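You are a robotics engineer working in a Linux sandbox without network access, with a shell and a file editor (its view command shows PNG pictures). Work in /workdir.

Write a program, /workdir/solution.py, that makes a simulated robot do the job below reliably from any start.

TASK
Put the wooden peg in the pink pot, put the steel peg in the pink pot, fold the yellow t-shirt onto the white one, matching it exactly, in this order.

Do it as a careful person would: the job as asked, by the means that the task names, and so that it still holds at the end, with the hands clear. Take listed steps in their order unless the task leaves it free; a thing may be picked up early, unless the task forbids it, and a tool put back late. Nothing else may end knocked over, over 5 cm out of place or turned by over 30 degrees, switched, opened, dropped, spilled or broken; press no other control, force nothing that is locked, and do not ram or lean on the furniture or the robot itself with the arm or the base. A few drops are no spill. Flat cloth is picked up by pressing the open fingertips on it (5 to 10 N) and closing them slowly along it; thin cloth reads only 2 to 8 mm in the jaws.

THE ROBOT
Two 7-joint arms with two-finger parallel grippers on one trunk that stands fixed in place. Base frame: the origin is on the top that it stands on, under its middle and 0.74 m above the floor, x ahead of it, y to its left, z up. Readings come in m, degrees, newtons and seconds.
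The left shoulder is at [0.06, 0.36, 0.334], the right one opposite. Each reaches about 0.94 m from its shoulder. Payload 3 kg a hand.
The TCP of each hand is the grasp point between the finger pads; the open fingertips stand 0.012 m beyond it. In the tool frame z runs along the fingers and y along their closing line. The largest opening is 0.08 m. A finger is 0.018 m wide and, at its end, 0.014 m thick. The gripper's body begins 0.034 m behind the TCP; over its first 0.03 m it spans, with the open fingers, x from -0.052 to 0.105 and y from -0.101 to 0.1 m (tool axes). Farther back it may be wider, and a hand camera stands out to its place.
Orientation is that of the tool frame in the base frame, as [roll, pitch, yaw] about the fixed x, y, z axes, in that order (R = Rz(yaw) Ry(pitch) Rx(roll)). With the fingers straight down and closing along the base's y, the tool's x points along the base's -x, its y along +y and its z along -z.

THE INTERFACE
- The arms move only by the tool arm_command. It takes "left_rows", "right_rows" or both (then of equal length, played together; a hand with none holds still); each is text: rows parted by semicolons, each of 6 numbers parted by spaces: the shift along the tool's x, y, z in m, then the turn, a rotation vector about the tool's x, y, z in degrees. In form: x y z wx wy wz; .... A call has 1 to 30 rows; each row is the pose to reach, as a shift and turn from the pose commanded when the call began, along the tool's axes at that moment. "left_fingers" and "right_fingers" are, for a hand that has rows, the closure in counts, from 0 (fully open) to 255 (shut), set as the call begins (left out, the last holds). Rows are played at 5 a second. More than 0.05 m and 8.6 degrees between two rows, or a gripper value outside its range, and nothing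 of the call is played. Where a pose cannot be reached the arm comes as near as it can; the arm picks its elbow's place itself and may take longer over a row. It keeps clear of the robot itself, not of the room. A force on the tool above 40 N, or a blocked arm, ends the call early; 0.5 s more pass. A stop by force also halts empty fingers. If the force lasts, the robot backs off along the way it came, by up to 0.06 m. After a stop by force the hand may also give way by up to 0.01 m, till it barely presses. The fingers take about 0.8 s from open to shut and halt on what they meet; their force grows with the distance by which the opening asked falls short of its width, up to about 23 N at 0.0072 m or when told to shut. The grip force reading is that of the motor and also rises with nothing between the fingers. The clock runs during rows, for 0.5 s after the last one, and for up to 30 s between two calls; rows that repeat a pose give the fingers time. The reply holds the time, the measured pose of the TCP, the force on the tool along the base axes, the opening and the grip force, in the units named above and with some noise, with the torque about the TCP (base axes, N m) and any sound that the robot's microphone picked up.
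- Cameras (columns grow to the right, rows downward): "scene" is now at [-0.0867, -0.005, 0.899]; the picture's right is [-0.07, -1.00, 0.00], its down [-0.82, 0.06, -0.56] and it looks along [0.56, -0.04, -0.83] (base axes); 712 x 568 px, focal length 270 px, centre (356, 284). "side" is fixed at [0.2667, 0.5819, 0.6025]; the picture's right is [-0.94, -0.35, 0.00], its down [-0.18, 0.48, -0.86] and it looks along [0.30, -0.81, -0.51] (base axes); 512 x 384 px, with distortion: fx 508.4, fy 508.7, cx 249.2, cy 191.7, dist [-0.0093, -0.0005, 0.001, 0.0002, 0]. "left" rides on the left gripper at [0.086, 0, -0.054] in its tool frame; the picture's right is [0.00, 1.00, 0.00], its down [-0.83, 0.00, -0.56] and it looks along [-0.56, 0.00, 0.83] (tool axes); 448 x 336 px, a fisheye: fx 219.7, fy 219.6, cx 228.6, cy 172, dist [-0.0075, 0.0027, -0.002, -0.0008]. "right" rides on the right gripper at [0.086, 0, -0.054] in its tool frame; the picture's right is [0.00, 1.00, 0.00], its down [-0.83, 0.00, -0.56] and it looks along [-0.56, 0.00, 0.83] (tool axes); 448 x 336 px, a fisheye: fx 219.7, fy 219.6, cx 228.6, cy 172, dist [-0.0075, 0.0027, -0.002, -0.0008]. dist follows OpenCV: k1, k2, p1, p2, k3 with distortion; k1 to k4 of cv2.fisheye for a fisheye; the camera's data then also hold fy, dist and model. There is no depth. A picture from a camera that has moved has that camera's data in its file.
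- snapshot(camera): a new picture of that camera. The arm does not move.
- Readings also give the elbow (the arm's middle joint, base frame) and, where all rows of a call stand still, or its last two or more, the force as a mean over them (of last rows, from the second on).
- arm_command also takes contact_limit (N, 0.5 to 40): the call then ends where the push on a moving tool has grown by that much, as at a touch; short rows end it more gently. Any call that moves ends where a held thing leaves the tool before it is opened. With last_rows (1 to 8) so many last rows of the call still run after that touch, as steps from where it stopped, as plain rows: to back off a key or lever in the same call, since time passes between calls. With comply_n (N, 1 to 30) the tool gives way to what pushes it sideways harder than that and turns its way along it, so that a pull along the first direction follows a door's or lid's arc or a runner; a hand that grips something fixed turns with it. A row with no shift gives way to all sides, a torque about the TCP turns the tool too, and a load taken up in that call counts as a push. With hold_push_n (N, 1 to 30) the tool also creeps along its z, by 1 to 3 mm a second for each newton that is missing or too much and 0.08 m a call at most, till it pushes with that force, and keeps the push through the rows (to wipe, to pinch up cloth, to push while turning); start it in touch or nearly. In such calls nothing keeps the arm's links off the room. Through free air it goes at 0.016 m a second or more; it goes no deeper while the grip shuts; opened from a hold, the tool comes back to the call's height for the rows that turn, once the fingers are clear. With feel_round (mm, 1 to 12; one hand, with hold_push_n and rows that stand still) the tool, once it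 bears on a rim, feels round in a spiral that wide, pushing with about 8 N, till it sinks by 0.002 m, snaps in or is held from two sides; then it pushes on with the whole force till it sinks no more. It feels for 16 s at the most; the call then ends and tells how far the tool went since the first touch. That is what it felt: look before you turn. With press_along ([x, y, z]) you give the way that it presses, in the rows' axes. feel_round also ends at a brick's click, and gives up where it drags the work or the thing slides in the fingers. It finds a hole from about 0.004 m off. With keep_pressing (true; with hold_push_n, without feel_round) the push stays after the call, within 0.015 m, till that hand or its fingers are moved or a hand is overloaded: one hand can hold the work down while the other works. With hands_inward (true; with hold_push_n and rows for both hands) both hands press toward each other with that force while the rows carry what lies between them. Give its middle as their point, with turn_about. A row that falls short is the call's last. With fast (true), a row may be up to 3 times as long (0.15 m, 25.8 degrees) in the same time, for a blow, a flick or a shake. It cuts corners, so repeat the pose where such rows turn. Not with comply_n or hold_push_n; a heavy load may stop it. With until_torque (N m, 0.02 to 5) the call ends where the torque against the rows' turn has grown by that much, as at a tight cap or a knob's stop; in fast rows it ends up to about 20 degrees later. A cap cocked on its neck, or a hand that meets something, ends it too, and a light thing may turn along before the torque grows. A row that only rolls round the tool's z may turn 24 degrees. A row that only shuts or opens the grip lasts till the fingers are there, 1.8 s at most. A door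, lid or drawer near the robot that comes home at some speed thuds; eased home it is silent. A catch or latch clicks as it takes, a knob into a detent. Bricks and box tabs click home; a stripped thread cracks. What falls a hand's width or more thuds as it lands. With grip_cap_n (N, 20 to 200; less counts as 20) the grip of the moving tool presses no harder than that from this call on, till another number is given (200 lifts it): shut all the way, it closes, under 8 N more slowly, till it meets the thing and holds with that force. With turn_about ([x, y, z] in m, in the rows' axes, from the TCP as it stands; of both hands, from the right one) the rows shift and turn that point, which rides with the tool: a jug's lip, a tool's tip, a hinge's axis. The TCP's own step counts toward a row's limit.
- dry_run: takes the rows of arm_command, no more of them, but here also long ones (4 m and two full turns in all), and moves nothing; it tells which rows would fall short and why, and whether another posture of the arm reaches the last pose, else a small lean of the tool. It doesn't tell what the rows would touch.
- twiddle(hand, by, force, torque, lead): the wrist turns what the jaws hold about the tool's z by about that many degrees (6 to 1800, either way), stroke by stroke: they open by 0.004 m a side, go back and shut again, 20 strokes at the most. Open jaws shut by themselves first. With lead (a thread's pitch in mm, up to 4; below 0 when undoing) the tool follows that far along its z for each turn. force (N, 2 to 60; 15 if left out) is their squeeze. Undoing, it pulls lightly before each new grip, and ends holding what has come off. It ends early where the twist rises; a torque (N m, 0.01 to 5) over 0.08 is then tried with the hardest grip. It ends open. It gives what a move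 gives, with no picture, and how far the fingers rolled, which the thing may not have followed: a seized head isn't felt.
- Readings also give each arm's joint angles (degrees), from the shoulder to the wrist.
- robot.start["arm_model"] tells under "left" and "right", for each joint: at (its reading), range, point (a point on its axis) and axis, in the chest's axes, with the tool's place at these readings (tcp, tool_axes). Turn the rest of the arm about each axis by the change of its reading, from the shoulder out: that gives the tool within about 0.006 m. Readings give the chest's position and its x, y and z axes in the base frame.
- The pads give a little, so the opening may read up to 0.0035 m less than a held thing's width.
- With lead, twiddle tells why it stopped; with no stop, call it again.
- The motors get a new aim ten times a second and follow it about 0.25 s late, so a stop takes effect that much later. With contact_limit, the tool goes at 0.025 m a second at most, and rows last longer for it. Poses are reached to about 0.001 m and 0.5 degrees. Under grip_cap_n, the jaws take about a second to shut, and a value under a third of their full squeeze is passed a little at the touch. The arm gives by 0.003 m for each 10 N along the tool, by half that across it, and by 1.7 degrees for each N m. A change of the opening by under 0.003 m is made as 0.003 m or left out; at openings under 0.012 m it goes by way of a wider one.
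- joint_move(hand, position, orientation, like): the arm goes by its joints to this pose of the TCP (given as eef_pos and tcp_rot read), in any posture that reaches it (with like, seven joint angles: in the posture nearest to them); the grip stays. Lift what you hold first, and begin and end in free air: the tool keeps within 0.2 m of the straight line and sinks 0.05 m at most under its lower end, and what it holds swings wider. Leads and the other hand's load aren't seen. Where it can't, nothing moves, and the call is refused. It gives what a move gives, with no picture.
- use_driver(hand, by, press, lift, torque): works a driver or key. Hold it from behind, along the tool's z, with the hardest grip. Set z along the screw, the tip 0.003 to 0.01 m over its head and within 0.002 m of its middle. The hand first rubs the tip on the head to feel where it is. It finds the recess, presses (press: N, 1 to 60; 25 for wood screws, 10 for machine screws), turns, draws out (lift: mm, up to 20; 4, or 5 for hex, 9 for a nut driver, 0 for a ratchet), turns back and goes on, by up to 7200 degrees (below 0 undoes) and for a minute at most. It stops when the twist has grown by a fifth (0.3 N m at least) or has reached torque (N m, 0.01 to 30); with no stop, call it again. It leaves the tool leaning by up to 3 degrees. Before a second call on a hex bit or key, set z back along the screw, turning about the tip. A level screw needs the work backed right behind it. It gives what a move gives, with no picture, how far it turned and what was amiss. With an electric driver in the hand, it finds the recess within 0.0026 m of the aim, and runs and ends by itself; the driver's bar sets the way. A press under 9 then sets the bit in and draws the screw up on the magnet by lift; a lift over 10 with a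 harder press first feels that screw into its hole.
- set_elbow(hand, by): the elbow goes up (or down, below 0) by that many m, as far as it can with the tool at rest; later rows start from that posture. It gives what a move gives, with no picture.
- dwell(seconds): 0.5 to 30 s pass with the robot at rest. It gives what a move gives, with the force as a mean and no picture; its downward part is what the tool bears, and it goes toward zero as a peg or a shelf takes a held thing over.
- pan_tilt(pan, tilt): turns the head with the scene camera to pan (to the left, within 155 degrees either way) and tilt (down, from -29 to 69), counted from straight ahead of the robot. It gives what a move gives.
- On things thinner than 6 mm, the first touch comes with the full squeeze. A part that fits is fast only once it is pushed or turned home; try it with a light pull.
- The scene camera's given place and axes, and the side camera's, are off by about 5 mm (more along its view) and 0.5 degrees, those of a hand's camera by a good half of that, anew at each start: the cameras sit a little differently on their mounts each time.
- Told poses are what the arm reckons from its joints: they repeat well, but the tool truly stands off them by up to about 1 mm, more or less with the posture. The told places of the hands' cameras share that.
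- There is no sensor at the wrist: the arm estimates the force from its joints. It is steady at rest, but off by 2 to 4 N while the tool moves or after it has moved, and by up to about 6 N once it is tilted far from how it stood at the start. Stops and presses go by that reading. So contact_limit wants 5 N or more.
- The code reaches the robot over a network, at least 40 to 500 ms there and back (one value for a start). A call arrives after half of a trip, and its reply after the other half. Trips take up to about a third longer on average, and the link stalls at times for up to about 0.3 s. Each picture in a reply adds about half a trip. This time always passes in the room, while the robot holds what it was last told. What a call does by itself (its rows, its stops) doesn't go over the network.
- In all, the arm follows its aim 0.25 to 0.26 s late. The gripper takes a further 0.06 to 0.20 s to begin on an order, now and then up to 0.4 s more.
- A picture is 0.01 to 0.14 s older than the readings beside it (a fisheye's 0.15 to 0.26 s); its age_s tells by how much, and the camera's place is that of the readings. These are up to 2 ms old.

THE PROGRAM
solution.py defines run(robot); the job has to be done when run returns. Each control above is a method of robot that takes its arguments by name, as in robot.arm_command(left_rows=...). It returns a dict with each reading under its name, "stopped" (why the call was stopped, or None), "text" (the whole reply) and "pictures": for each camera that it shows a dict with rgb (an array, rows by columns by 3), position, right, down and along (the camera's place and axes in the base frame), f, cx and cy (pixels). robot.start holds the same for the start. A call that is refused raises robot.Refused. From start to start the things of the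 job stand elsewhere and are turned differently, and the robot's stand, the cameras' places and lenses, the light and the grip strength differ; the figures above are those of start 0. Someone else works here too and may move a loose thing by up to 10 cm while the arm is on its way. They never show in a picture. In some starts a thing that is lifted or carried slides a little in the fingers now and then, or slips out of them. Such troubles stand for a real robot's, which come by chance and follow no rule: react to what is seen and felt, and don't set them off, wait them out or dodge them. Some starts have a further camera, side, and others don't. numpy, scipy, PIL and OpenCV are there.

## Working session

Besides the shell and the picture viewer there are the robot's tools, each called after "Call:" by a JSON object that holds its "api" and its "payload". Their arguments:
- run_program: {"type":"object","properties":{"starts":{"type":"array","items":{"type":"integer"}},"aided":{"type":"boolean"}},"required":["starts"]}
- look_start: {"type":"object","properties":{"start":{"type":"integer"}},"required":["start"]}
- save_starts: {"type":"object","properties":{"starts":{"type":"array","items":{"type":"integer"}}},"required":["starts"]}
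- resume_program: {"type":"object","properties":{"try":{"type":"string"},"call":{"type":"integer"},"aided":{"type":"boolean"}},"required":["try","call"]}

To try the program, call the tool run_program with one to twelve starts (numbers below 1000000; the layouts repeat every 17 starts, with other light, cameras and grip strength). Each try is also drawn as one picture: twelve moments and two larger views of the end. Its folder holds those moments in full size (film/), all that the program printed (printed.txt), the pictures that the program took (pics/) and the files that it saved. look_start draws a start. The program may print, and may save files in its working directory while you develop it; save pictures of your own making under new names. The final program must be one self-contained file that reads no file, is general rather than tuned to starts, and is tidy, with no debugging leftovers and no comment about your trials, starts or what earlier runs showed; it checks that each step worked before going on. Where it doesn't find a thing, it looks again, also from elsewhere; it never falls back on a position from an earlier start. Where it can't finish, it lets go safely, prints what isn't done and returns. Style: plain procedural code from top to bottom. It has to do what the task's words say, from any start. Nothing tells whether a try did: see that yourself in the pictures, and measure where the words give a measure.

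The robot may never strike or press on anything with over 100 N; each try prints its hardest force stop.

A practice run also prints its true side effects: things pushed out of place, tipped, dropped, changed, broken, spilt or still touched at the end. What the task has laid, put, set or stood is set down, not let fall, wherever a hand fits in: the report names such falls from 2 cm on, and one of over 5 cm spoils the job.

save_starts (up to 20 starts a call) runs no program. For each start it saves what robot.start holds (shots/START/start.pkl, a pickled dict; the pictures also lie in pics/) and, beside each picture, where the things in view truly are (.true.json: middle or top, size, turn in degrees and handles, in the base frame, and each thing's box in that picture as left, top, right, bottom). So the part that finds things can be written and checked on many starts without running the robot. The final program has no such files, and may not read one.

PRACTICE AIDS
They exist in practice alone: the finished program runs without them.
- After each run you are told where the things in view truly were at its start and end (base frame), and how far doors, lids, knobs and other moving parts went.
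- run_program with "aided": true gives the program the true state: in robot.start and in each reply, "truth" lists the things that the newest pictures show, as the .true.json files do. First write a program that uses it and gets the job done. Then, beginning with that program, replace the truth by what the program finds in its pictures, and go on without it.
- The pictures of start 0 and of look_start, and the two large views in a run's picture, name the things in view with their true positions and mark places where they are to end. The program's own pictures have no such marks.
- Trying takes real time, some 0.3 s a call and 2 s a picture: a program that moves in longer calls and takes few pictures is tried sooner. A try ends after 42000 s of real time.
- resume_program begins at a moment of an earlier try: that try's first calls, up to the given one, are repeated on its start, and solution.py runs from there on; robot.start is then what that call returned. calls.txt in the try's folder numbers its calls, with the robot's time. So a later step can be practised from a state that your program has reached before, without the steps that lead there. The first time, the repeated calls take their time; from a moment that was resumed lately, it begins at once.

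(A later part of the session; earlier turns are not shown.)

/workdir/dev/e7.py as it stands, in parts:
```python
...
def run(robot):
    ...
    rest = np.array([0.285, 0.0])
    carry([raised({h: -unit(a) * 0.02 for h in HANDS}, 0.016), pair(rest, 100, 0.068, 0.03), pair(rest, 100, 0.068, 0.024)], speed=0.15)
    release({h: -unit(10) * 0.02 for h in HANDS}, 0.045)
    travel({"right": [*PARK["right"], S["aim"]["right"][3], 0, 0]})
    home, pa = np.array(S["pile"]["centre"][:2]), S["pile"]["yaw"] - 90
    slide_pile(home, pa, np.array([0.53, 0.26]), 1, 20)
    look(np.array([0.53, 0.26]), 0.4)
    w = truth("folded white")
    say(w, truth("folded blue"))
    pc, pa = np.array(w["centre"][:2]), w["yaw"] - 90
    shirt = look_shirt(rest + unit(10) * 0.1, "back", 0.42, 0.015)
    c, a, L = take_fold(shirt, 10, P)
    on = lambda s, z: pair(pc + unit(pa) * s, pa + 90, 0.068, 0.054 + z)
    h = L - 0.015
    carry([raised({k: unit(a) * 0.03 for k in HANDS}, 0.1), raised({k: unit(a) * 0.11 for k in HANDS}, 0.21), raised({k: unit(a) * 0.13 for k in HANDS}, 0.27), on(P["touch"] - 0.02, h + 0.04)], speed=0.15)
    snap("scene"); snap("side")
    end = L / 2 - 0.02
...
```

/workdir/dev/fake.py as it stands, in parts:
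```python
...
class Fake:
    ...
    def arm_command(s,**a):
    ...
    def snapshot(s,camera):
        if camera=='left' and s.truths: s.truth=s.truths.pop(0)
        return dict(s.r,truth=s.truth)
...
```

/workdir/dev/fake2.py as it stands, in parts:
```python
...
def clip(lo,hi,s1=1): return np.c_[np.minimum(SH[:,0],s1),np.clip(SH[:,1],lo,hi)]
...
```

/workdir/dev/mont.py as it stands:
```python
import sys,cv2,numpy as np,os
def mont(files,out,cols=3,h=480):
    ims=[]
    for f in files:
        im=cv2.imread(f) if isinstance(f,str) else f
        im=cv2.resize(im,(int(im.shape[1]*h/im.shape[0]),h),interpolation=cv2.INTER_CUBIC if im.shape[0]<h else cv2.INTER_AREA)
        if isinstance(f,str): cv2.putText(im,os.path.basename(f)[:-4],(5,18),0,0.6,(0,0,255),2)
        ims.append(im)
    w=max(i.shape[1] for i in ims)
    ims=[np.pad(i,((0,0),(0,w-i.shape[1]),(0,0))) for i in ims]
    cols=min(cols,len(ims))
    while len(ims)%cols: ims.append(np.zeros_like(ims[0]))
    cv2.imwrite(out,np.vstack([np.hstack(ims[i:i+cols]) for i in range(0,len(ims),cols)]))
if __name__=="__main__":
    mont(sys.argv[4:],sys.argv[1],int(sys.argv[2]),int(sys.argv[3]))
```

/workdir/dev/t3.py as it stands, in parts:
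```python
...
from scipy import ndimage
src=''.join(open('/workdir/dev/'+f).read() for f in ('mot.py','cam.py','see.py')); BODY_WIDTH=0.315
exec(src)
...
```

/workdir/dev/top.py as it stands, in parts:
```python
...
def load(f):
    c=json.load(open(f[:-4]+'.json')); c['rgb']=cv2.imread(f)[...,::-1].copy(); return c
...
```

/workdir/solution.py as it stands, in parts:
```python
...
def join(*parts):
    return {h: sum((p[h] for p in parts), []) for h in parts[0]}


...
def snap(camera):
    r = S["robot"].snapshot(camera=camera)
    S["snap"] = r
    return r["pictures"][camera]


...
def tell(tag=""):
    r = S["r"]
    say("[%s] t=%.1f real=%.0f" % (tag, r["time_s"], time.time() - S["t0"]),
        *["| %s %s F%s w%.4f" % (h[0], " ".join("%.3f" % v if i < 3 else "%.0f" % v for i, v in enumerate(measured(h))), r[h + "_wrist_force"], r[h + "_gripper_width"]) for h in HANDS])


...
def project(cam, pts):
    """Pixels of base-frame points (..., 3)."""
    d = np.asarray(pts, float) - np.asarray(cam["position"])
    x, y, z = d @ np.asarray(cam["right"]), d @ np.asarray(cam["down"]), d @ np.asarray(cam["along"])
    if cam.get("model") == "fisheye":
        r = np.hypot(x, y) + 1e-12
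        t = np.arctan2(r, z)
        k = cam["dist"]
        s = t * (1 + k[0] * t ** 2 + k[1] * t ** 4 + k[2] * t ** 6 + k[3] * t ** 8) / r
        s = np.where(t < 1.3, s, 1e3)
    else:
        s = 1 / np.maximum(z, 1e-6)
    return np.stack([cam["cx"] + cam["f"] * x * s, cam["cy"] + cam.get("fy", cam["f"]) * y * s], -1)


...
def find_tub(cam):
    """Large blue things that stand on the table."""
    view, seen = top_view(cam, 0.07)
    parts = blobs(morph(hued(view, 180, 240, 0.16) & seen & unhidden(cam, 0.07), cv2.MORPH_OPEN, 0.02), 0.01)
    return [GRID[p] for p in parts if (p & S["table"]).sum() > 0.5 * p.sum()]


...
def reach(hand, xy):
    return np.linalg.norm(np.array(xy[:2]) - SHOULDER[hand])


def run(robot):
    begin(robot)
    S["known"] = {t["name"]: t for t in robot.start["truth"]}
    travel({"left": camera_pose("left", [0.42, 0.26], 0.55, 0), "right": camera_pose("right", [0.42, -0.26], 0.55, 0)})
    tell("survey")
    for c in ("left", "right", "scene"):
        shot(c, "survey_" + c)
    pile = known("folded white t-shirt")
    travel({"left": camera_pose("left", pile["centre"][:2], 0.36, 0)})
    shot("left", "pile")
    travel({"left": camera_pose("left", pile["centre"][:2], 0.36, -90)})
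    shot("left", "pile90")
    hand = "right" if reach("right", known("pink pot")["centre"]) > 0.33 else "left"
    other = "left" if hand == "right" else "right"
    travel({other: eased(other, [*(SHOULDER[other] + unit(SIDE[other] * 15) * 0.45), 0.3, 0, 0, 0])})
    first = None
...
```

View /workdir/v/m.png

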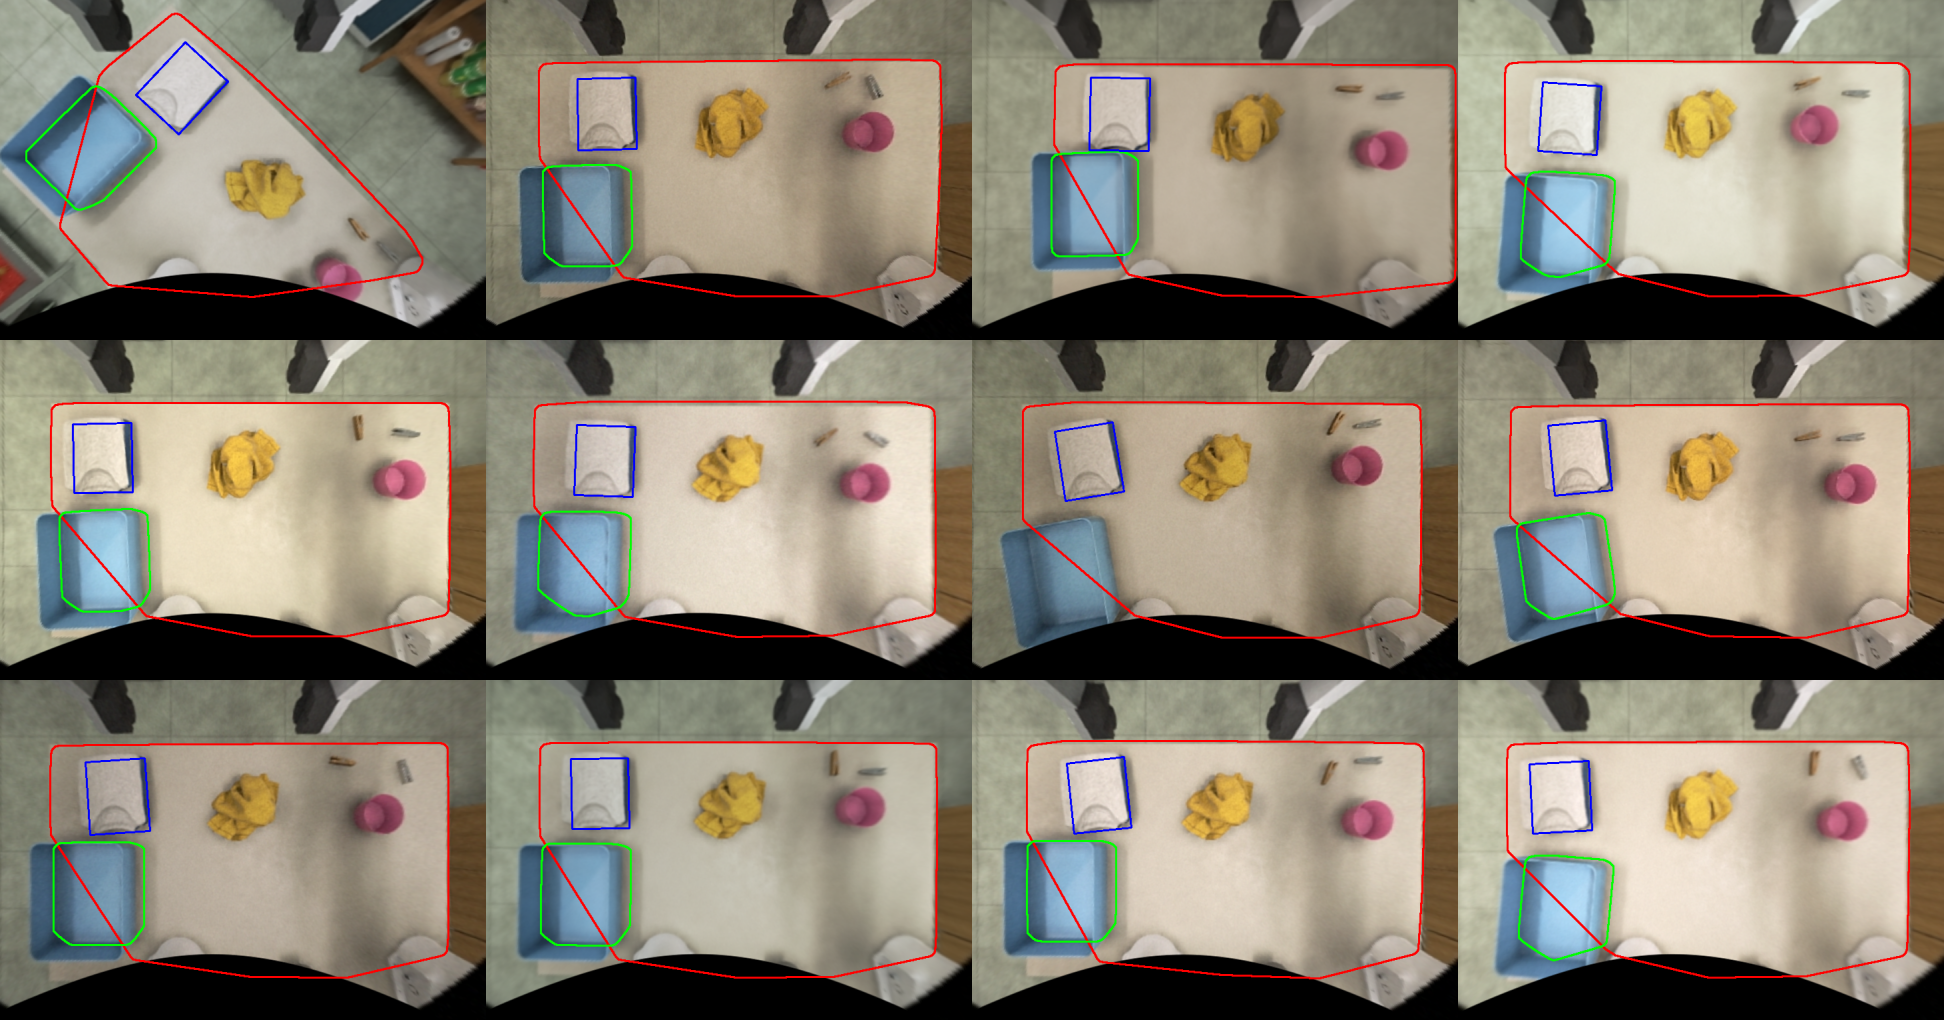

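```bash
cd /workdir && for s in 2 5; do cut -c1-200 runs/009_start$s/log.txt | head -32; done; grep -h -A0 "resync\|stopped" runs/009_*/log.txt | cut -c1-300; grep -h "^open" runs/009_*/log.txt | cut -c1-420; python3 dev/mont.py v/m.png 4 400 runs/009_start2/pics/015_left.png runs/009_start2/pics/022_scene.png runs/009_start2/pics/029_left.png runs/009_start2/pics/037_scene.png runs/009_start5/pics/015_left.png runs/009_start8/pics/022_scene.png runs/009_start5/pics/029_left.png runs/009_start8/pics/015_left.png 2>&1 | tail -1; ls runs/009_start2/pics | head -24
```

```text
2 {'a': 28, 'home': (0.268, -0.005), 'inset': 0.022, 'tip': 0.09, 'crease': 0.093, 'opening': 0.04, 'wipe': 0.02, 'short': 0.03, 'fw': 0.045, 'fbite': 0.025, 'touch': -0.11, 'bulge': 0.0}
heap area 0.0278 print 0.0000 {'centre': [0.523, 0.179, 0.032], 'corners': [[0.452, 0.279, 0.004], [0.422, 0.23, 0.004], [0.571, 0.062, 0.008], [0.622, 0.135, 0.002]], 'top_z': 0.111, 'own_corners': [
[heap] t=6.4 real=19 | l 0.519 0.109 0.489 -90 -21 -0 F[0.6, -0.2, -0.4] w0.0800 | r 0.450 -0.301 0.300 -0 -0 0 F[-1.3, -0.6, -1.3] w0.0800
[pressed] t=12.7 real=66 | l 0.466 0.257 0.015 -59 0 -0 F[0.2, -0.6, 9.6] w0.0499 | r 0.565 0.089 0.015 121 -0 -0 F[-0.6, -0.3, 4.4] w0.0499
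[shut] t=15.6 real=192 | l 0.466 0.257 0.015 -59 0 -0 F[0.2, -2.1, 7.5] w0.0043 | r 0.565 0.090 0.015 121 -0 -0 F[-0.9, 1.0, 6.1] w0.0045
[carried] t=21.6 real=391 | l 0.640 0.343 0.035 -90 -0 0 F[-0.2, -2.3, -1.3] w0.0042 | r 0.639 -0.064 0.035 90 -0 0 F[-0.2, -0.5, 0.7] w0.0045
open area 0.0783 print 0.0000 {'centre': [0.583, 0.163, 0.011], 'corners': [[0.652, 0.367, 0.02], [0.405, 0.29, 0.002], [0.436, -0.01, 0.002], [0.675, -0.051, 0.005]], 'top_z': 0.039, 'own_corners': [
[open] t=28.4 real=449 | l 0.500 0.080 0.489 -90 -21 -0 F[0.7, -0.4, 0.7] w0.0796 | r 0.450 -0.300 0.300 90 0 0 F[-0.6, -0.8, 0.1] w0.0496
[pressed] t=34.3 real=477 | l 0.410 0.276 0.014 -85 -0 0 F[1.7, -1.3, 3.8] w0.0351 | r 0.436 0.009 0.015 95 -0 -0 F[-1.3, 0.3, 3.1] w0.0355
[shut] t=35.7 real=506 | l 0.424 0.276 0.014 -85 -0 1 F[-2.4, -0.1, 8.1] w0.0019 | r 0.449 0.011 0.015 95 0 -0 F[-3.0, 0.8, 7.1] w0.0024
[carried] t=40.5 real=591 | l 0.576 0.311 0.480 -62 -0 10 F[0.3, -1.4, -1.0] w0.0019 | r 0.702 0.073 0.481 118 2 -34 F[-0.6, 0.5, 1.7] w0.0022
print pixels 0 [265 236]
[carried] t=50.8 real=778 | l 0.604 0.001 0.025 -180 -0 0 F[-0.3, -1.8, 1.1] w0.0019 | r 0.335 -0.000 0.024 0 -0 0 F[-2.0, 0.2, 1.0] w0.0022
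aside area 0.1034 print 0.0000 {'centre': [0.469, 0.187, 0.009], 'corners': [[0.674, 0.316, 0.008], [0.302, 0.322, 0.01], [0.31, 0.004, 0.006], [0.627, 0.0, 0.009]], 'top_z': 0.044, 'own_corners': [[0
[aside] t=57.6 real=843 | l 0.470 0.119 0.488 -90 -21 -0 F[0.3, -1.7, -0.6] w0.0800 | r 0.449 -0.300 0.300 0 -0 0 F[0.3, 1.1, 1.1] w0.0393
[pressed] t=66.2 real=882 | l 0.328 0.004 0.015 -2 0 0 F[-0.9, 1.5, 13.8] w0.0352 | r 0.606 -0.002 0.015 179 -0 -0 F[-1.2, -3.3, 7.1] w0.0352
[shut] t=67.7 real=913 | l 0.329 0.017 0.016 -2 0 0 F[2.0, -2.1, 6.0] w0.0029 | r 0.607 0.011 0.016 179 -0 -0 F[0.0, -3.3, 7.0] w0.0029
[carried] t=72.1 real=1002 | l 0.574 0.316 0.480 -62 -0 10 F[1.3, -2.6, -1.9] w0.0029 | r 0.703 0.069 0.480 118 2 -34 F[0.1, 0.6, 1.1] w0.0025
print pixels 116 [265 236]
[carried] t=76.8 real=1095 | l 0.203 0.118 0.025 -62 -18 -1 F[1.1, 0.8, -0.4] w0.0029 | r 0.333 -0.127 0.025 118 -0 0 F[-0.6, -0.2, 0.5] w0.0025
flat area 0.1348 print 0.0000 {'centre': [0.432, 0.092, 0.005], 'corners': [[0.438, 0.307, 0.01], [0.185, 0.132, 0.015], [0.326, -0.142, 0.019], [0.633, -0.054, 0.014]], 'top_z': 0.027, 'own_corners':
[flat] t=82.6 real=1155 | l 0.444 0.029 0.489 -90 -21 -0 F[-0.1, -0.7, -0.9] w0.0800 | r 0.450 -0.300 0.300 118 0 -0 F[0.8, -0.9, 0.1] w0.0396
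frame [ 0.25284094 -0.0076629 ] 28.848757658407802 0.40795681691247326
tip [0.31795682 0.1871489 ]
[pressed] t=89.7 real=1191 | l 0.443 0.307 0.015 -151 -0 0 F[1.5, 0.8, 7.9] w0.0379 | r 0.185 0.132 0.016 29 0 -0 F[-0.4, -0.7, 7.8] w0.0396
[shut] t=91.1 real=1218 | l 0.450 0.293 0.015 -151 -0 0 F[-0.1, 1.6, 9.0] w0.0021 | r 0.193 0.120 0.016 29 0 0 F[-1.3, 1.3, 7.1] w0.0022
[folded] t=93.6 real=1278 | l 0.521 0.164 0.024 -151 -0 0 F[-0.1, -0.9, 1.4] w0.0021 | r 0.240 0.033 0.025 29 -0 0 F[-1.7, -0.8, 0.7] w0.0022
side area 0.1095 print 0.0000 {'centre': [0.438, 0.075, 0.007], 'corners': [[0.583, 0.253, 0.002], [0.187, 0.055, 0.012], [0.313, -0.138, 0.015], [0.629, -0.062, 0.014]], 'top_z': 0.039, 'own_corners'
[side] t=100.0 real=1354 | l 0.437 0.033 0.419 -90 -21 -0 F[0.3, -0.1, -1.2] w0.0800 | r 0.450 -0.300 0.301 29 -0 0 F[-0.4, -1.6, 1.1] w0.0402
tip [ 0.31795682 -0.21748828]
[pressed] t=106.6 real=1385 | l 0.635 -0.043 0.014 -151 -0 0 F[0.1, 0.3, 3.9] w0.0385 | r 0.319 -0.137 0.014 29 0 0 F[-1.1, -3.0, 10.1] w0.0370
[shut] t=108.1 real=1414 | l 0.628 -0.030 0.014 -151 -0 0 F[3.5, -2.2, 3.7] w0.0022 | r 0.312 -0.125 0.015 29 -0 0 F[-1.3, -2.4, 8.5] w0.0022
5 {'a': 28, 'home': (0.268, -0.005), 'inset': 0.022, 'tip': 0.115, 'crease': 0.093, 'opening': 0.04, 'wipe': 0.03, 'short': 0.02, 'fw': 0.045, 'fbite': 0.025, 'touch': -0.125, 'bulge': 0.02}
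heap area 0.0292 print 0.0000 {'centre': [0.523, 0.179, 0.032], 'corners': [[0.452, 0.279, 0.004], [0.422, 0.23, 0.004], [0.571, 0.062, 0.008], [0.622, 0.135, 0.002]], 'top_z': 0.111, 'own_corners': [
[heap] t=6.3 real=21 | l 0.520 0.109 0.489 -90 -21 0 F[0.5, -2.0, -2.0] w0.0800 | r 0.451 -0.300 0.299 0 -0 0 F[-0.7, -1.8, -1.3] w0.0800
[pressed] t=12.7 real=80 | l 0.460 0.256 0.016 -60 0 -0 F[-2.0, -1.7, 7.8] w0.0501 | r 0.560 0.084 0.016 120 -0 -1 F[-1.1, -2.5, 6.5] w0.0498
[shut] t=15.6 real=224 | l 0.460 0.256 0.016 -60 0 0 F[-2.6, -1.7, 7.7] w0.0046 | r 0.562 0.084 0.016 120 0 -1 F[1.3, -1.3, 7.7] w0.0030
[carried] t=21.5 real=393 | l 0.639 0.344 0.035 -90 0 -0 F[-1.0, -2.6, -0.9] w0.0043 | r 0.640 -0.064 0.035 90 0 0 F[-0.8, -1.3, 0.4] w0.0029
open area 0.0900 print 0.0000 {'centre': [0.571, 0.16, 0.01], 'corners': [[0.66, 0.361, 0.017], [0.41, 0.323, 0.009], [0.384, 0.018, 0.006], [0.67, -0.067, 0.002]], 'top_z': 0.036, 'own_corners': [[0.
[open] t=28.3 real=442 | l 0.501 0.079 0.489 -90 -21 -0 F[-0.6, -2.7, -2.5] w0.0800 | r 0.451 -0.300 0.300 90 0 -0 F[0.5, -1.9, 0.4] w0.0503
[pressed] t=34.7 real=470 | l 0.410 0.312 0.015 -96 -0 0 F[-2.5, -1.3, 2.4] w0.0355 | r 0.382 0.034 0.015 84 0 -0 F[-2.4, -2.3, 5.9] w0.0351
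[shut] t=36.2 real=497 | l 0.423 0.310 0.015 -96 -0 0 F[-2.6, -0.8, 7.7] w0.0020 | r 0.395 0.033 0.015 84 -0 -0 F[-2.3, -1.1, 7.6] w0.0020
[carried] t=40.5 real=579 | l 0.574 0.316 0.479 -62 -0 10 F[-2.0, 0.3, -1.6] w0.0018 | r 0.705 0.067 0.480 118 2 -34 F[-0.4, -5.7, 0.7] w0.0020
print pixels 0 [282 238]
[carried] t=50.8 real=769 | l 0.610 -0.000 0.024 -180 -0 0 F[-1.0, -0.9, -0.6] w0.0018 | r 0.330 -0.001 0.023 -0 0 0 F[-0.2, -2.7, 0.9] w0.0020
aside area 0.1123 print 0.0000 {'centre': [0.467, 0.191, 0.009], 'corners': [[0.68, 0.307, 0.007], [0.286, 0.327, 0.004], [0.314, -0.019, 0.008], [0.619, -0.017, 0.012]], 'top_z': 0.043, 'own_corners'
[aside] t=57.8 real=825 | l 0.470 0.119 0.488 -90 -21 -0 F[0.0, -2.7, -2.5] w0.0798 | r 0.450 -0.300 0.300 0 0 0 F[1.8, -2.3, 0.5] w0.0399
[pressed] t=66.6 real=865 | l 0.320 -0.017 0.015 -0 -0 0 F[-1.0, -1.6, 4.8] w0.0354 | r 0.600 -0.018 0.015 179 -0 -0 F[-1.3, -2.9, 5.3] w0.0348
[shut] t=68.1 real=893 | l 0.320 -0.004 0.014 -0 0 0 F[-2.6, -6.8, 9.6] w0.0023 | r 0.600 -0.004 0.015 179 -0 -0 F[-0.7, -4.2, 8.2] w0.0020
[carried] t=72.8 real=981 | l 0.574 0.316 0.479 -62 -0 10 F[-2.5, -0.9, -2.2] w0.0023 | r 0.704 0.069 0.480 118 2 -34 F[-0.7, -3.2, 0.9] w0.0018
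print pixels 61 [282 238]
[carried] t=76.8 real=1052 | l 0.202 0.118 0.024 -62 -18 -0 F[-0.1, -1.6, -2.0] w0.0023 | r 0.334 -0.128 0.025 118 -0 0 F[0.4, -2.4, -0.4] w0.0018
flat area 0.1421 print 0.0000 {'centre': [0.454, 0.098, 0.005], 'corners': [[0.479, 0.321, 0.007], [0.185, 0.114, 0.018], [0.335, -0.148, 0.01], [0.668, -0.049, 0.01]], 'top_z': 0.032, 'own_corners': 
[flat] t=82.7 real=1093 | l 0.444 0.028 0.490 -90 -21 -0 F[-0.8, -1.2, -2.4] w0.0794 | r 0.451 -0.301 0.300 118 0 -0 F[0.0, -1.7, 0.0] w0.0398
frame [ 0.25560266 -0.01529106] 31.40974528338024 0.4307831501051659
tip [0.31578315 0.18123713]
[pressed] t=88.8 real=1131 | l 0.433 0.301 0.017 -149 0 1 F[-3.5, 0.9, 12.4] w0.0380 | r 0.193 0.130 0.015 31 0 -0 F[-1.0, -2.4, 6.6] w0.0369
[shut] t=90.3 real=1170 | l 0.441 0.289 0.017 -149 0 0 F[-2.8, 0.0, 9.0] w0.0031 | r 0.200 0.118 0.015 32 0 -0 F[0.0, 0.7, 11.0] w0.0021
[folded] t=92.9 real=1225 | l 0.511 0.172 0.025 -149 -0 0 F[-2.8, 0.0, 0.9] w0.0030 | r 0.253 0.030 0.024 31 -0 -0 F[-0.8, -2.2, 1.2] w0.0021
side area 0.1147 print 0.0000 {'centre': [0.464, 0.08, 0.006], 'corners': [[0.563, 0.271, 0.009], [0.208, 0.061, 0.003], [0.332, -0.146, 0.01], [0.666, -0.049, 0.01]], 'top_z': 0.048, 'own_corners': [
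[side] t=98.5 real=1308 | l 0.435 0.033 0.419 -90 -21 -0 F[-0.1, -2.7, -1.0] w0.0800 | r 0.450 -0.301 0.300 32 0 0 F[0.9, -3.2, 0.0] w0.0400
tip [ 0.31578315 -0.247491  ]
[pressed] t=104.8 real=1341 | l 0.653 -0.059 0.015 -149 -0 -0 F[-2.7, -1.2, 3.7] w0.0377 | r 0.337 -0.139 0.014 32 0 0 F[-1.5, -3.6, 15.3] w0.0369
[shut] t=106.3 real=1370 | l 0.646 -0.048 0.015 -148 -0 0 F[2.4, -5.1, 5.1] w0.0025 | r 0.330 -0.126 0.015 32 -0 -0 F[-0.3, -2.2, 4.2] w0.0023
   stopped: stopped in row 17 (left hand): the force on the tool passed its limit at 40 N (the readings are from after the stop); the commanded pose is now the measured one
--
   stopped: stopped in row 3 (left hand): the force on the tool passed its limit at 53 N (the readings are from after the stop); the commanded pose is now the measured one
--
   stopped: stopped in row 10 (left hand): the force on the tool passed its limit at 40 N (the readings are from after the stop); the commanded pose is now the measured one
--
   stopped: stopped in row 13 (left hand): the force on the tool passed its limit at 40 N (the readings are from after the stop); the commanded pose is now the measured one
open area 0.0786 print 0.0000 {'centre': [0.589, 0.122, 0.011], 'corners': [[0.65, 0.362, 0.005], [0.443, 0.278, 0.002], [0.432, -0.026, 0.012], [0.65, -0.082, 0.02]], 'top_z': 0.043, 'own_corners': [[0.436, -0.019, 0.004], [0.443, 0.278, 0.002], [0.649, 0.349, 0.008], [0.642, -0.06, 0.023]], 'lies_open': 0.57, 'neck': [0.554, 0.138, 0.006]}
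open area 0.0783 print 0.0000 {'centre': [0.583, 0.163, 0.011], 'corners': [[0.652, 0.367, 0.02], [0.405, 0.29, 0.002], [0.436, -0.01, 0.002], [0.675, -0.051, 0.005]], 'top_z': 0.039, 'own_corners': [[0.405, 0.29, 0.002], [0.436, -0.01, 0.002], [0.648, -0.06, 0.015], [0.654, 0.344, 0.022]], 'lies_open': 0.57, 'neck': [0.557, 0.164, 0.004]}
open area 0.0867 print 0.0000 {'centre': [0.575, 0.117, 0.009], 'corners': [[0.648, 0.359, 0.008], [0.393, 0.259, 0.002], [0.424, -0.044, 0.002], [0.654, -0.084, 0.029]], 'top_z': 0.042, 'own_corners': [[0.425, -0.033, 0.005], [0.393, 0.259, 0.002], [0.641, 0.346, 0.009], [0.641, -0.063, 0.02]], 'lies_open': 0.61, 'neck': [0.538, 0.134, 0.006]}
open area 0.0811 print 0.0000 {'centre': [0.581, 0.119, 0.009], 'corners': [[0.635, 0.361, 0.007], [0.415, 0.269, 0.002], [0.42, -0.024, 0.007], [0.647, -0.087, 0.017]], 'top_z': 0.039, 'own_corners': [[0.426, -0.016, 0.004], [0.415, 0.269, 0.002], [0.637, 0.349, 0.008], [0.639, -0.063, 0.014]], 'lies_open': 0.59, 'neck': [0.539, 0.138, 0.006]}
open area 0.0900 print 0.0000 {'centre': [0.571, 0.16, 0.01], 'corners': [[0.66, 0.361, 0.017], [0.41, 0.323, 0.009], [0.384, 0.018, 0.006], [0.67, -0.067, 0.002]], 'top_z': 0.036, 'own_corners': [[0.415, 0.315, 0.004], [0.384, 0.018, 0.006], [0.637, -0.077, 0.015], [0.655, 0.337, 0.013]], 'lies_open': 0.63, 'neck': [0.549, 0.153, 0.002]}
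open area 0.0828 print 0.0000 {'centre': [0.588, 0.126, 0.01], 'corners': [[0.655, 0.363, 0.002], [0.428, 0.28, 0.002], [0.435, -0.023, 0.009], [0.651, -0.08, 0.023]], 'top_z': 0.042, 'own_corners': [[0.435, -0.013, 0.005], [0.428, 0.28, 0.002], [0.652, 0.35, 0.008], [0.64, -0.058, 0.023]], 'lies_open': 0.57, 'neck': [0.554, 0.143, 0.006]}
000_left.json
000_left.png
000_right.json
000_right.png
000_scene.json
000_scene.png
000_side.json
000_side.png
002_left.json
002_left.png
005_left.json
005_left.png
015_left.json
015_left.png
022_scene.json
022_scene.png
029_left.json
029_left.png
037_scene.json
037_scene.png
042_left.json
042_left.png
052_left.json
052_left.png
```

```bash
cd /workdir && cat > dev/a_base.py <<'E'
"""Puts two pegs in a pot, then folds a t-shirt and lays it on a pile of folded ones.

A hand's pose is [x, y, z, yaw, pitch, roll] in the base frame: fingers down, closing along yaw + 90,
the fingertips leaning toward yaw by pitch and to its left by roll. Lengths are in m, angles in degrees.
"""
import cv2
import numpy as np
from scipy import ndimage
from scipy.spatial.transform import Rotation

HANDS = ("left", "right")
SIDE = {"left": 1, "right": -1}
SHOULDER = {"left": np.array([0.06, 0.36]), "right": np.array([0.06, -0.36])}
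MAST = np.zeros(2)
CAMERA = np.array([0.086, 0, -0.054])
WRIST = 0.21
TIP = 0.012

POT_RADIUS, POT_TOP = 0.055, 0.051
PEG_HEIGHT = 0.016
PILE_SIZE, PILE_TOP = np.array([0.229, 0.189]), 0.042
SHIRT_LENGTH, SHIRT_WIDTH, SLEEVE_SPAN = 0.425, 0.312, 0.452
HEM_GRIP = 0.141
PACKET_GRIP = 0.068

CELL = 0.002
GRID = np.stack(np.meshgrid(np.arange(-0.2, 1.0, CELL), np.arange(-0.9, 1.0, CELL), indexing="ij"), -1)

S = {}


# ---------------------------------------------------------------- geometry

def unit(angle):
    return np.array([np.cos(np.radians(angle)), np.sin(np.radians(angle))])


def heading(vector):
    return np.degrees(np.arctan2(vector[1], vector[0]))


def wrap(angle, period=360.0):
    return (angle + period / 2) % period - period / 2


def distance(a, b):
    return np.linalg.norm(np.asarray(a)[..., :2] - np.asarray(b)[..., :2], axis=-1)


def local(points, origin, angle):
    """Points as (along, to the left of) a heading."""
    return (points - origin) @ np.array([unit(angle), unit(angle + 90)]).T


def placed(points, origin, angle):
    return origin + np.asarray(points, float) @ np.array([unit(angle), unit(angle + 90)])


def mirrored(points):
    return [(s, side * t) for s, t in points for side in (1, -1)]


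def span(points, axis, at, half=0.006):
    """Least and greatest of one coordinate, among the points whose other one is nearest to a value."""
    off = np.abs(points[:, 1 - axis] - at)
    values = points[off < off.min() + half, axis]
    return np.array([values.min(), values.max()])


def box_of(points, angle, search):
    """The tightest rectangle near a heading: middle, heading, [length, width]."""
    boxes = [(a, *np.percentile(local(points, 0, a), [1.5, 98.5], axis=0)) for a in angle + np.arange(-search, search + 1.0)]
    angle, low, high = min(boxes, key=lambda box: np.prod(box[2] - box[1]))
    return placed((low + high) / 2, 0, angle), angle, (high - low) / 0.97


def axes(pose):
    return Rotation.from_euler("ZYX", [pose[3], -pose[4], pose[5]], degrees=True).as_matrix() @ np.diag([-1.0, 1.0, -1.0])


def lean(yaw, toward, angle):
    """Pitch and roll that lean the fingertips toward a heading."""
    return angle * unit(toward - yaw)


def eased(hand, pose):
    """The pose, leaned so that the wrist is neither too near its shoulder nor too far from it."""
    pose = np.array(pose, float)
    wrist = distance(pose[:3] - WRIST * axes(pose)[:, 2], SHOULDER[hand])
    excess = wrist - np.clip(wrist, 0.345, 0.76 - max(0, pose[2] - 0.15) ** 2)
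    pose[4:] += lean(pose[3], heading(pose[:2] - SHOULDER[hand]), np.degrees(np.arcsin(np.clip(excess / WRIST, -0.45, 0.6))))
    return pose


def wound(hand, yaw, place):
    """The yaw plus the whole turns that bring the last joint nearest to the middle of its range."""
    middle = heading(place[:2] - SHOULDER[hand]) - SIDE[hand] * 45
    return middle + wrap(yaw - middle)


def twist_cost(hand, yaw, place):
    """By how much the last joint would pass the safe part of its range."""
    return max(0, abs(yaw - heading(place[:2] - SHOULDER[hand]) + SIDE[hand] * 45) - 143)


def pair(middle, across, half, z, tilt=0):
    """Both hands side by side, cameras outward; across is the heading from the right hand to the left."""
    yaws = {"left": across - 180, "right": across}
    return {h: eased(h, [*(middle + SIDE[h] * half * unit(across)), z, yaws[h], *lean(yaws[h], across - 90, tilt)]) for h in HANDS}


def camera_pose(hand, place, height, yaw):
    """The pose in which the hand's camera looks down from over a place."""
    pose = np.array([*place, height, wound(hand, yaw, place), -21, 0])
    pose[:3] -= axes(pose) @ CAMERA
    return eased(hand, pose)


# ---------------------------------------------------------------- moving

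def measured(hand):
    reply = S["reply"]
    turn = Rotation.from_euler("xyz", reply[hand + "_tcp_rot"], degrees=True).as_matrix() @ np.diag([-1.0, 1.0, -1.0])
    yaw, pitch, roll = Rotation.from_matrix(turn).as_euler("ZYX", degrees=True)
    place = np.array(reply[hand + "_eef_pos"], float)
    near = heading(place[:2] - SHOULDER[hand]) + SIDE[hand] * reply[hand + "_joint angles"][6]
    return np.array([*place, near + wrap(yaw - near), -pitch, roll])


def jaws(hand):
    return S["reply"][hand + "_gripper_width"]


def note(reply):
    """Keeps the reply; a hand that stopped or fell short goes on from where it is."""
    S["reply"] = reply
    for hand in HANDS:
        now = measured(hand)
        off = np.abs(now - S["aim"][hand])
        slack = 3 if now[2] < 0.09 else 1
        if reply.get("stopped") and hand in S["moving"] or off[:3].max() > 0.004 * slack or off[3:].max() > 1.8 * slack:
            say("   resync", hand, (now - S["aim"][hand]).round(3), reply.get("stopped"), remarks(reply))
            S["aim"][hand] = now


def between(hand, a, b, part, swing):
    """The pose part of the way from a to b; with swing, on an arc about the shoulder."""
    pose = a + (b - a) * part
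    if swing:
        first, last = heading(a[:2] - SHOULDER[hand]), heading(b[:2] - SHOULDER[hand])
        radius = distance(a, SHOULDER[hand]) * (1 - part) + distance(b, SHOULDER[hand]) * part
        pose[:2] = SHOULDER[hand] + unit(first + part * wrap(last - first)) * radius
    return pose


def rows_to(legs, speed=0.22, after=None, swing=False):
    """Rows of poses, five a second, through the legs; rows and legs are lists of {hand: pose}."""
    rows = list(after or [])
    for leg in legs:
        start = rows[-1] if rows else S["aim"]
        at = lambda part: {h: between(h, start[h], np.array(leg[h], float), part, swing) for h in leg}
        steps = 10 * np.diff([list(at(part).values()) for part in np.linspace(0, 1, 11)], axis=0)
        seconds = max(0.2, np.linalg.norm(steps[..., :3], axis=-1).max() / speed, np.linalg.norm(steps[..., 3:], axis=-1).max() / 38)
        count = int(np.ceil(seconds * 5 - 1e-6))
        rows += [at(k / count) for k in range(1, count + 1)]
    return rows


def rows_in_place(hands, count, shift=None):
    """Rows that give the jaws time, with a small shift in the first two."""
    return [{h: S["aim"][h] + [*(shift[h] * min(1, k / 2) if shift else np.zeros(3)), 0, 0, 0] + [0, 0, 0.0003 * (1 - k % 2), 0, 0, 0] for h in hands}
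            for k in range(1, count + 1)]


def play(rows, opening=None, **options):
    """Plays rows in as few calls as may be. False if the robot stopped them."""
    S["moving"] = list(rows[0])
    while rows:
        count = min(30, len(rows))
        while count > 1 and any(abs(row[h][3] - S["aim"][h][3]) > 165 for row in rows[:count] for h in row):
            count -= 1
        arguments = dict(options)
        for hand in rows[0]:
            origin, back = S["aim"][hand], axes(S["aim"][hand]).T
            steps = [(*back @ (row[hand] - origin)[:3], *Rotation.from_matrix(back @ axes(row[hand])).as_rotvec(degrees=True)) for row in rows[:count]]
            arguments[hand + "_rows"] = "; ".join("%.5f %.5f %.5f %.3f %.3f %.3f" % step for step in steps)
            if opening is not None:
                arguments[hand + "_fingers"] = int(round(255 * (1 - opening / 0.08)))
        reply = S["robot"].arm_command(**arguments)
        end = rows[count - 1]
        S["aim"].update(end)
        note(reply)
        if reply["stopped"]:
            return False
        rows = rows[count:]
        if rows and any(S["aim"][h] is not end[h] for h in end):
            rows = rows_to(rows[:1]) + rows[1:]
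    return True


def move(legs, opening=None, speed=0.22, **options):
    return play(rows_to(legs, speed), opening, **options)


def shifted(hands, shift, up):
    return {h: S["aim"][h] + [*shift, up, 0, 0, 0] for h in hands}


def arrived(goals):
    return all(np.linalg.norm(measured(h)[:3] - pose[:3]) < 0.01 for h, pose in goals.items())


def travel(goals, opening=None):
    """Through free air; arms that are in each other's way go one after the other."""
    goals = {h: np.array(pose, float) for h, pose in goals.items()}
    play(rows_to([goals], swing=True), opening)
    for hand in ("right", "left", "right", "left"):
        if hand in goals and not arrived({hand: goals[hand]}):
            play(rows_to([{hand: goals[hand]}], swing=True), opening)
    return arrived(goals)


def parked(hand):
    place = SHOULDER[hand] + 0.42 * unit(-SIDE[hand] * 5)
    return np.array([*place, 0.3, S["aim"][hand][3], 0, 0])


def other(hand):
    return HANDS[1 - HANDS.index(hand)]


def snap(camera):
    return keep(camera, S["robot"].snapshot(camera=camera))["pictures"][camera]


def look(hand, place, height, yaw):
    """A picture from over a place, with the other arm out of the way."""
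    if distance(S["aim"]["left"], S["aim"]["right"]) < 0.2:
        travel({other(hand): parked(other(hand))})
    travel({hand: camera_pose(hand, place, height, yaw), other(hand): parked(other(hand))}, 0.08)
    return snap(hand)
E
cat > dev/b_see.py <<'E'


# ---------------------------------------------------------------- seeing

def project(cam, points):
    """Pixels of points in the base frame."""
    x, y, z = ((np.asarray(points, float) - cam["position"]) @ np.asarray(cam[axis]) for axis in ("right", "down", "along"))
    if cam.get("model") == "fisheye":
        radius = np.hypot(x, y) + 1e-12
        angle = np.arctan2(radius, z)
        scale = np.where(angle < 1.3, angle * np.polyval([*cam["dist"][::-1], 1], angle ** 2) / radius, 1e3)
    else:
        scale = 1 / np.maximum(z, 1e-6)
    return np.stack([cam["cx"] + cam["f"] * x * scale, cam["cy"] + cam.get("fy", cam["f"]) * y * scale], -1)


def top_view(cam, z):
    """A hand's picture laid on the grid at height z, and where it shows that plane past the hand's own fingers."""
    u, v = cv2.split(project(cam, np.dstack([GRID, np.full(GRID.shape[:2], z)])).astype(np.float32))
    right, down = np.abs(u - cam["cx"]) / cam["f"], (v - cam["cy"]) / cam["f"]
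    clear = (v > 1) & (np.hypot(right, down) < 0.98) & (down < np.where(right < 0.26, 0.5, 0.24))
    return cv2.remap(cam["rgb"].astype(np.float32), u, v, cv2.INTER_LINEAR), clear


def cells(points):
    """Grid indices of points."""
    index = np.clip(np.round((points - GRID[0, 0]) / CELL).astype(int), 0, np.array(GRID.shape[:2]) - 1)
    return index[..., 0], index[..., 1]


def within(middle, radius):
    return distance(GRID, middle) < radius


def hull_mask(points):
    mask = np.zeros(GRID.shape[:2], np.uint8)
    cv2.fillConvexPoly(mask, cv2.convexHull(np.stack(cells(points)[::-1], -1).astype(np.int32)), 1)
    return mask > 0


def morph(image, operation, radius):
    size = 2 * int(round(radius / CELL)) + 1
    kernel = cv2.getStructuringElement(cv2.MORPH_ELLIPSE, (size, size))
    return cv2.morphologyEx(image.astype(np.float32), operation, kernel).astype(image.dtype)


def blobs(mask, least):
    """The connected parts of a mask that have at least that area, largest first."""
    _, labels, stats, _ = cv2.connectedComponentsWithStats(mask.astype(np.uint8))
    return [labels == i for i in 1 + np.argsort(-stats[1:, 4]) if stats[i, 4] * CELL ** 2 >= least]


def coloured(image, *names):
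    """Where an image has one of the named colours."""
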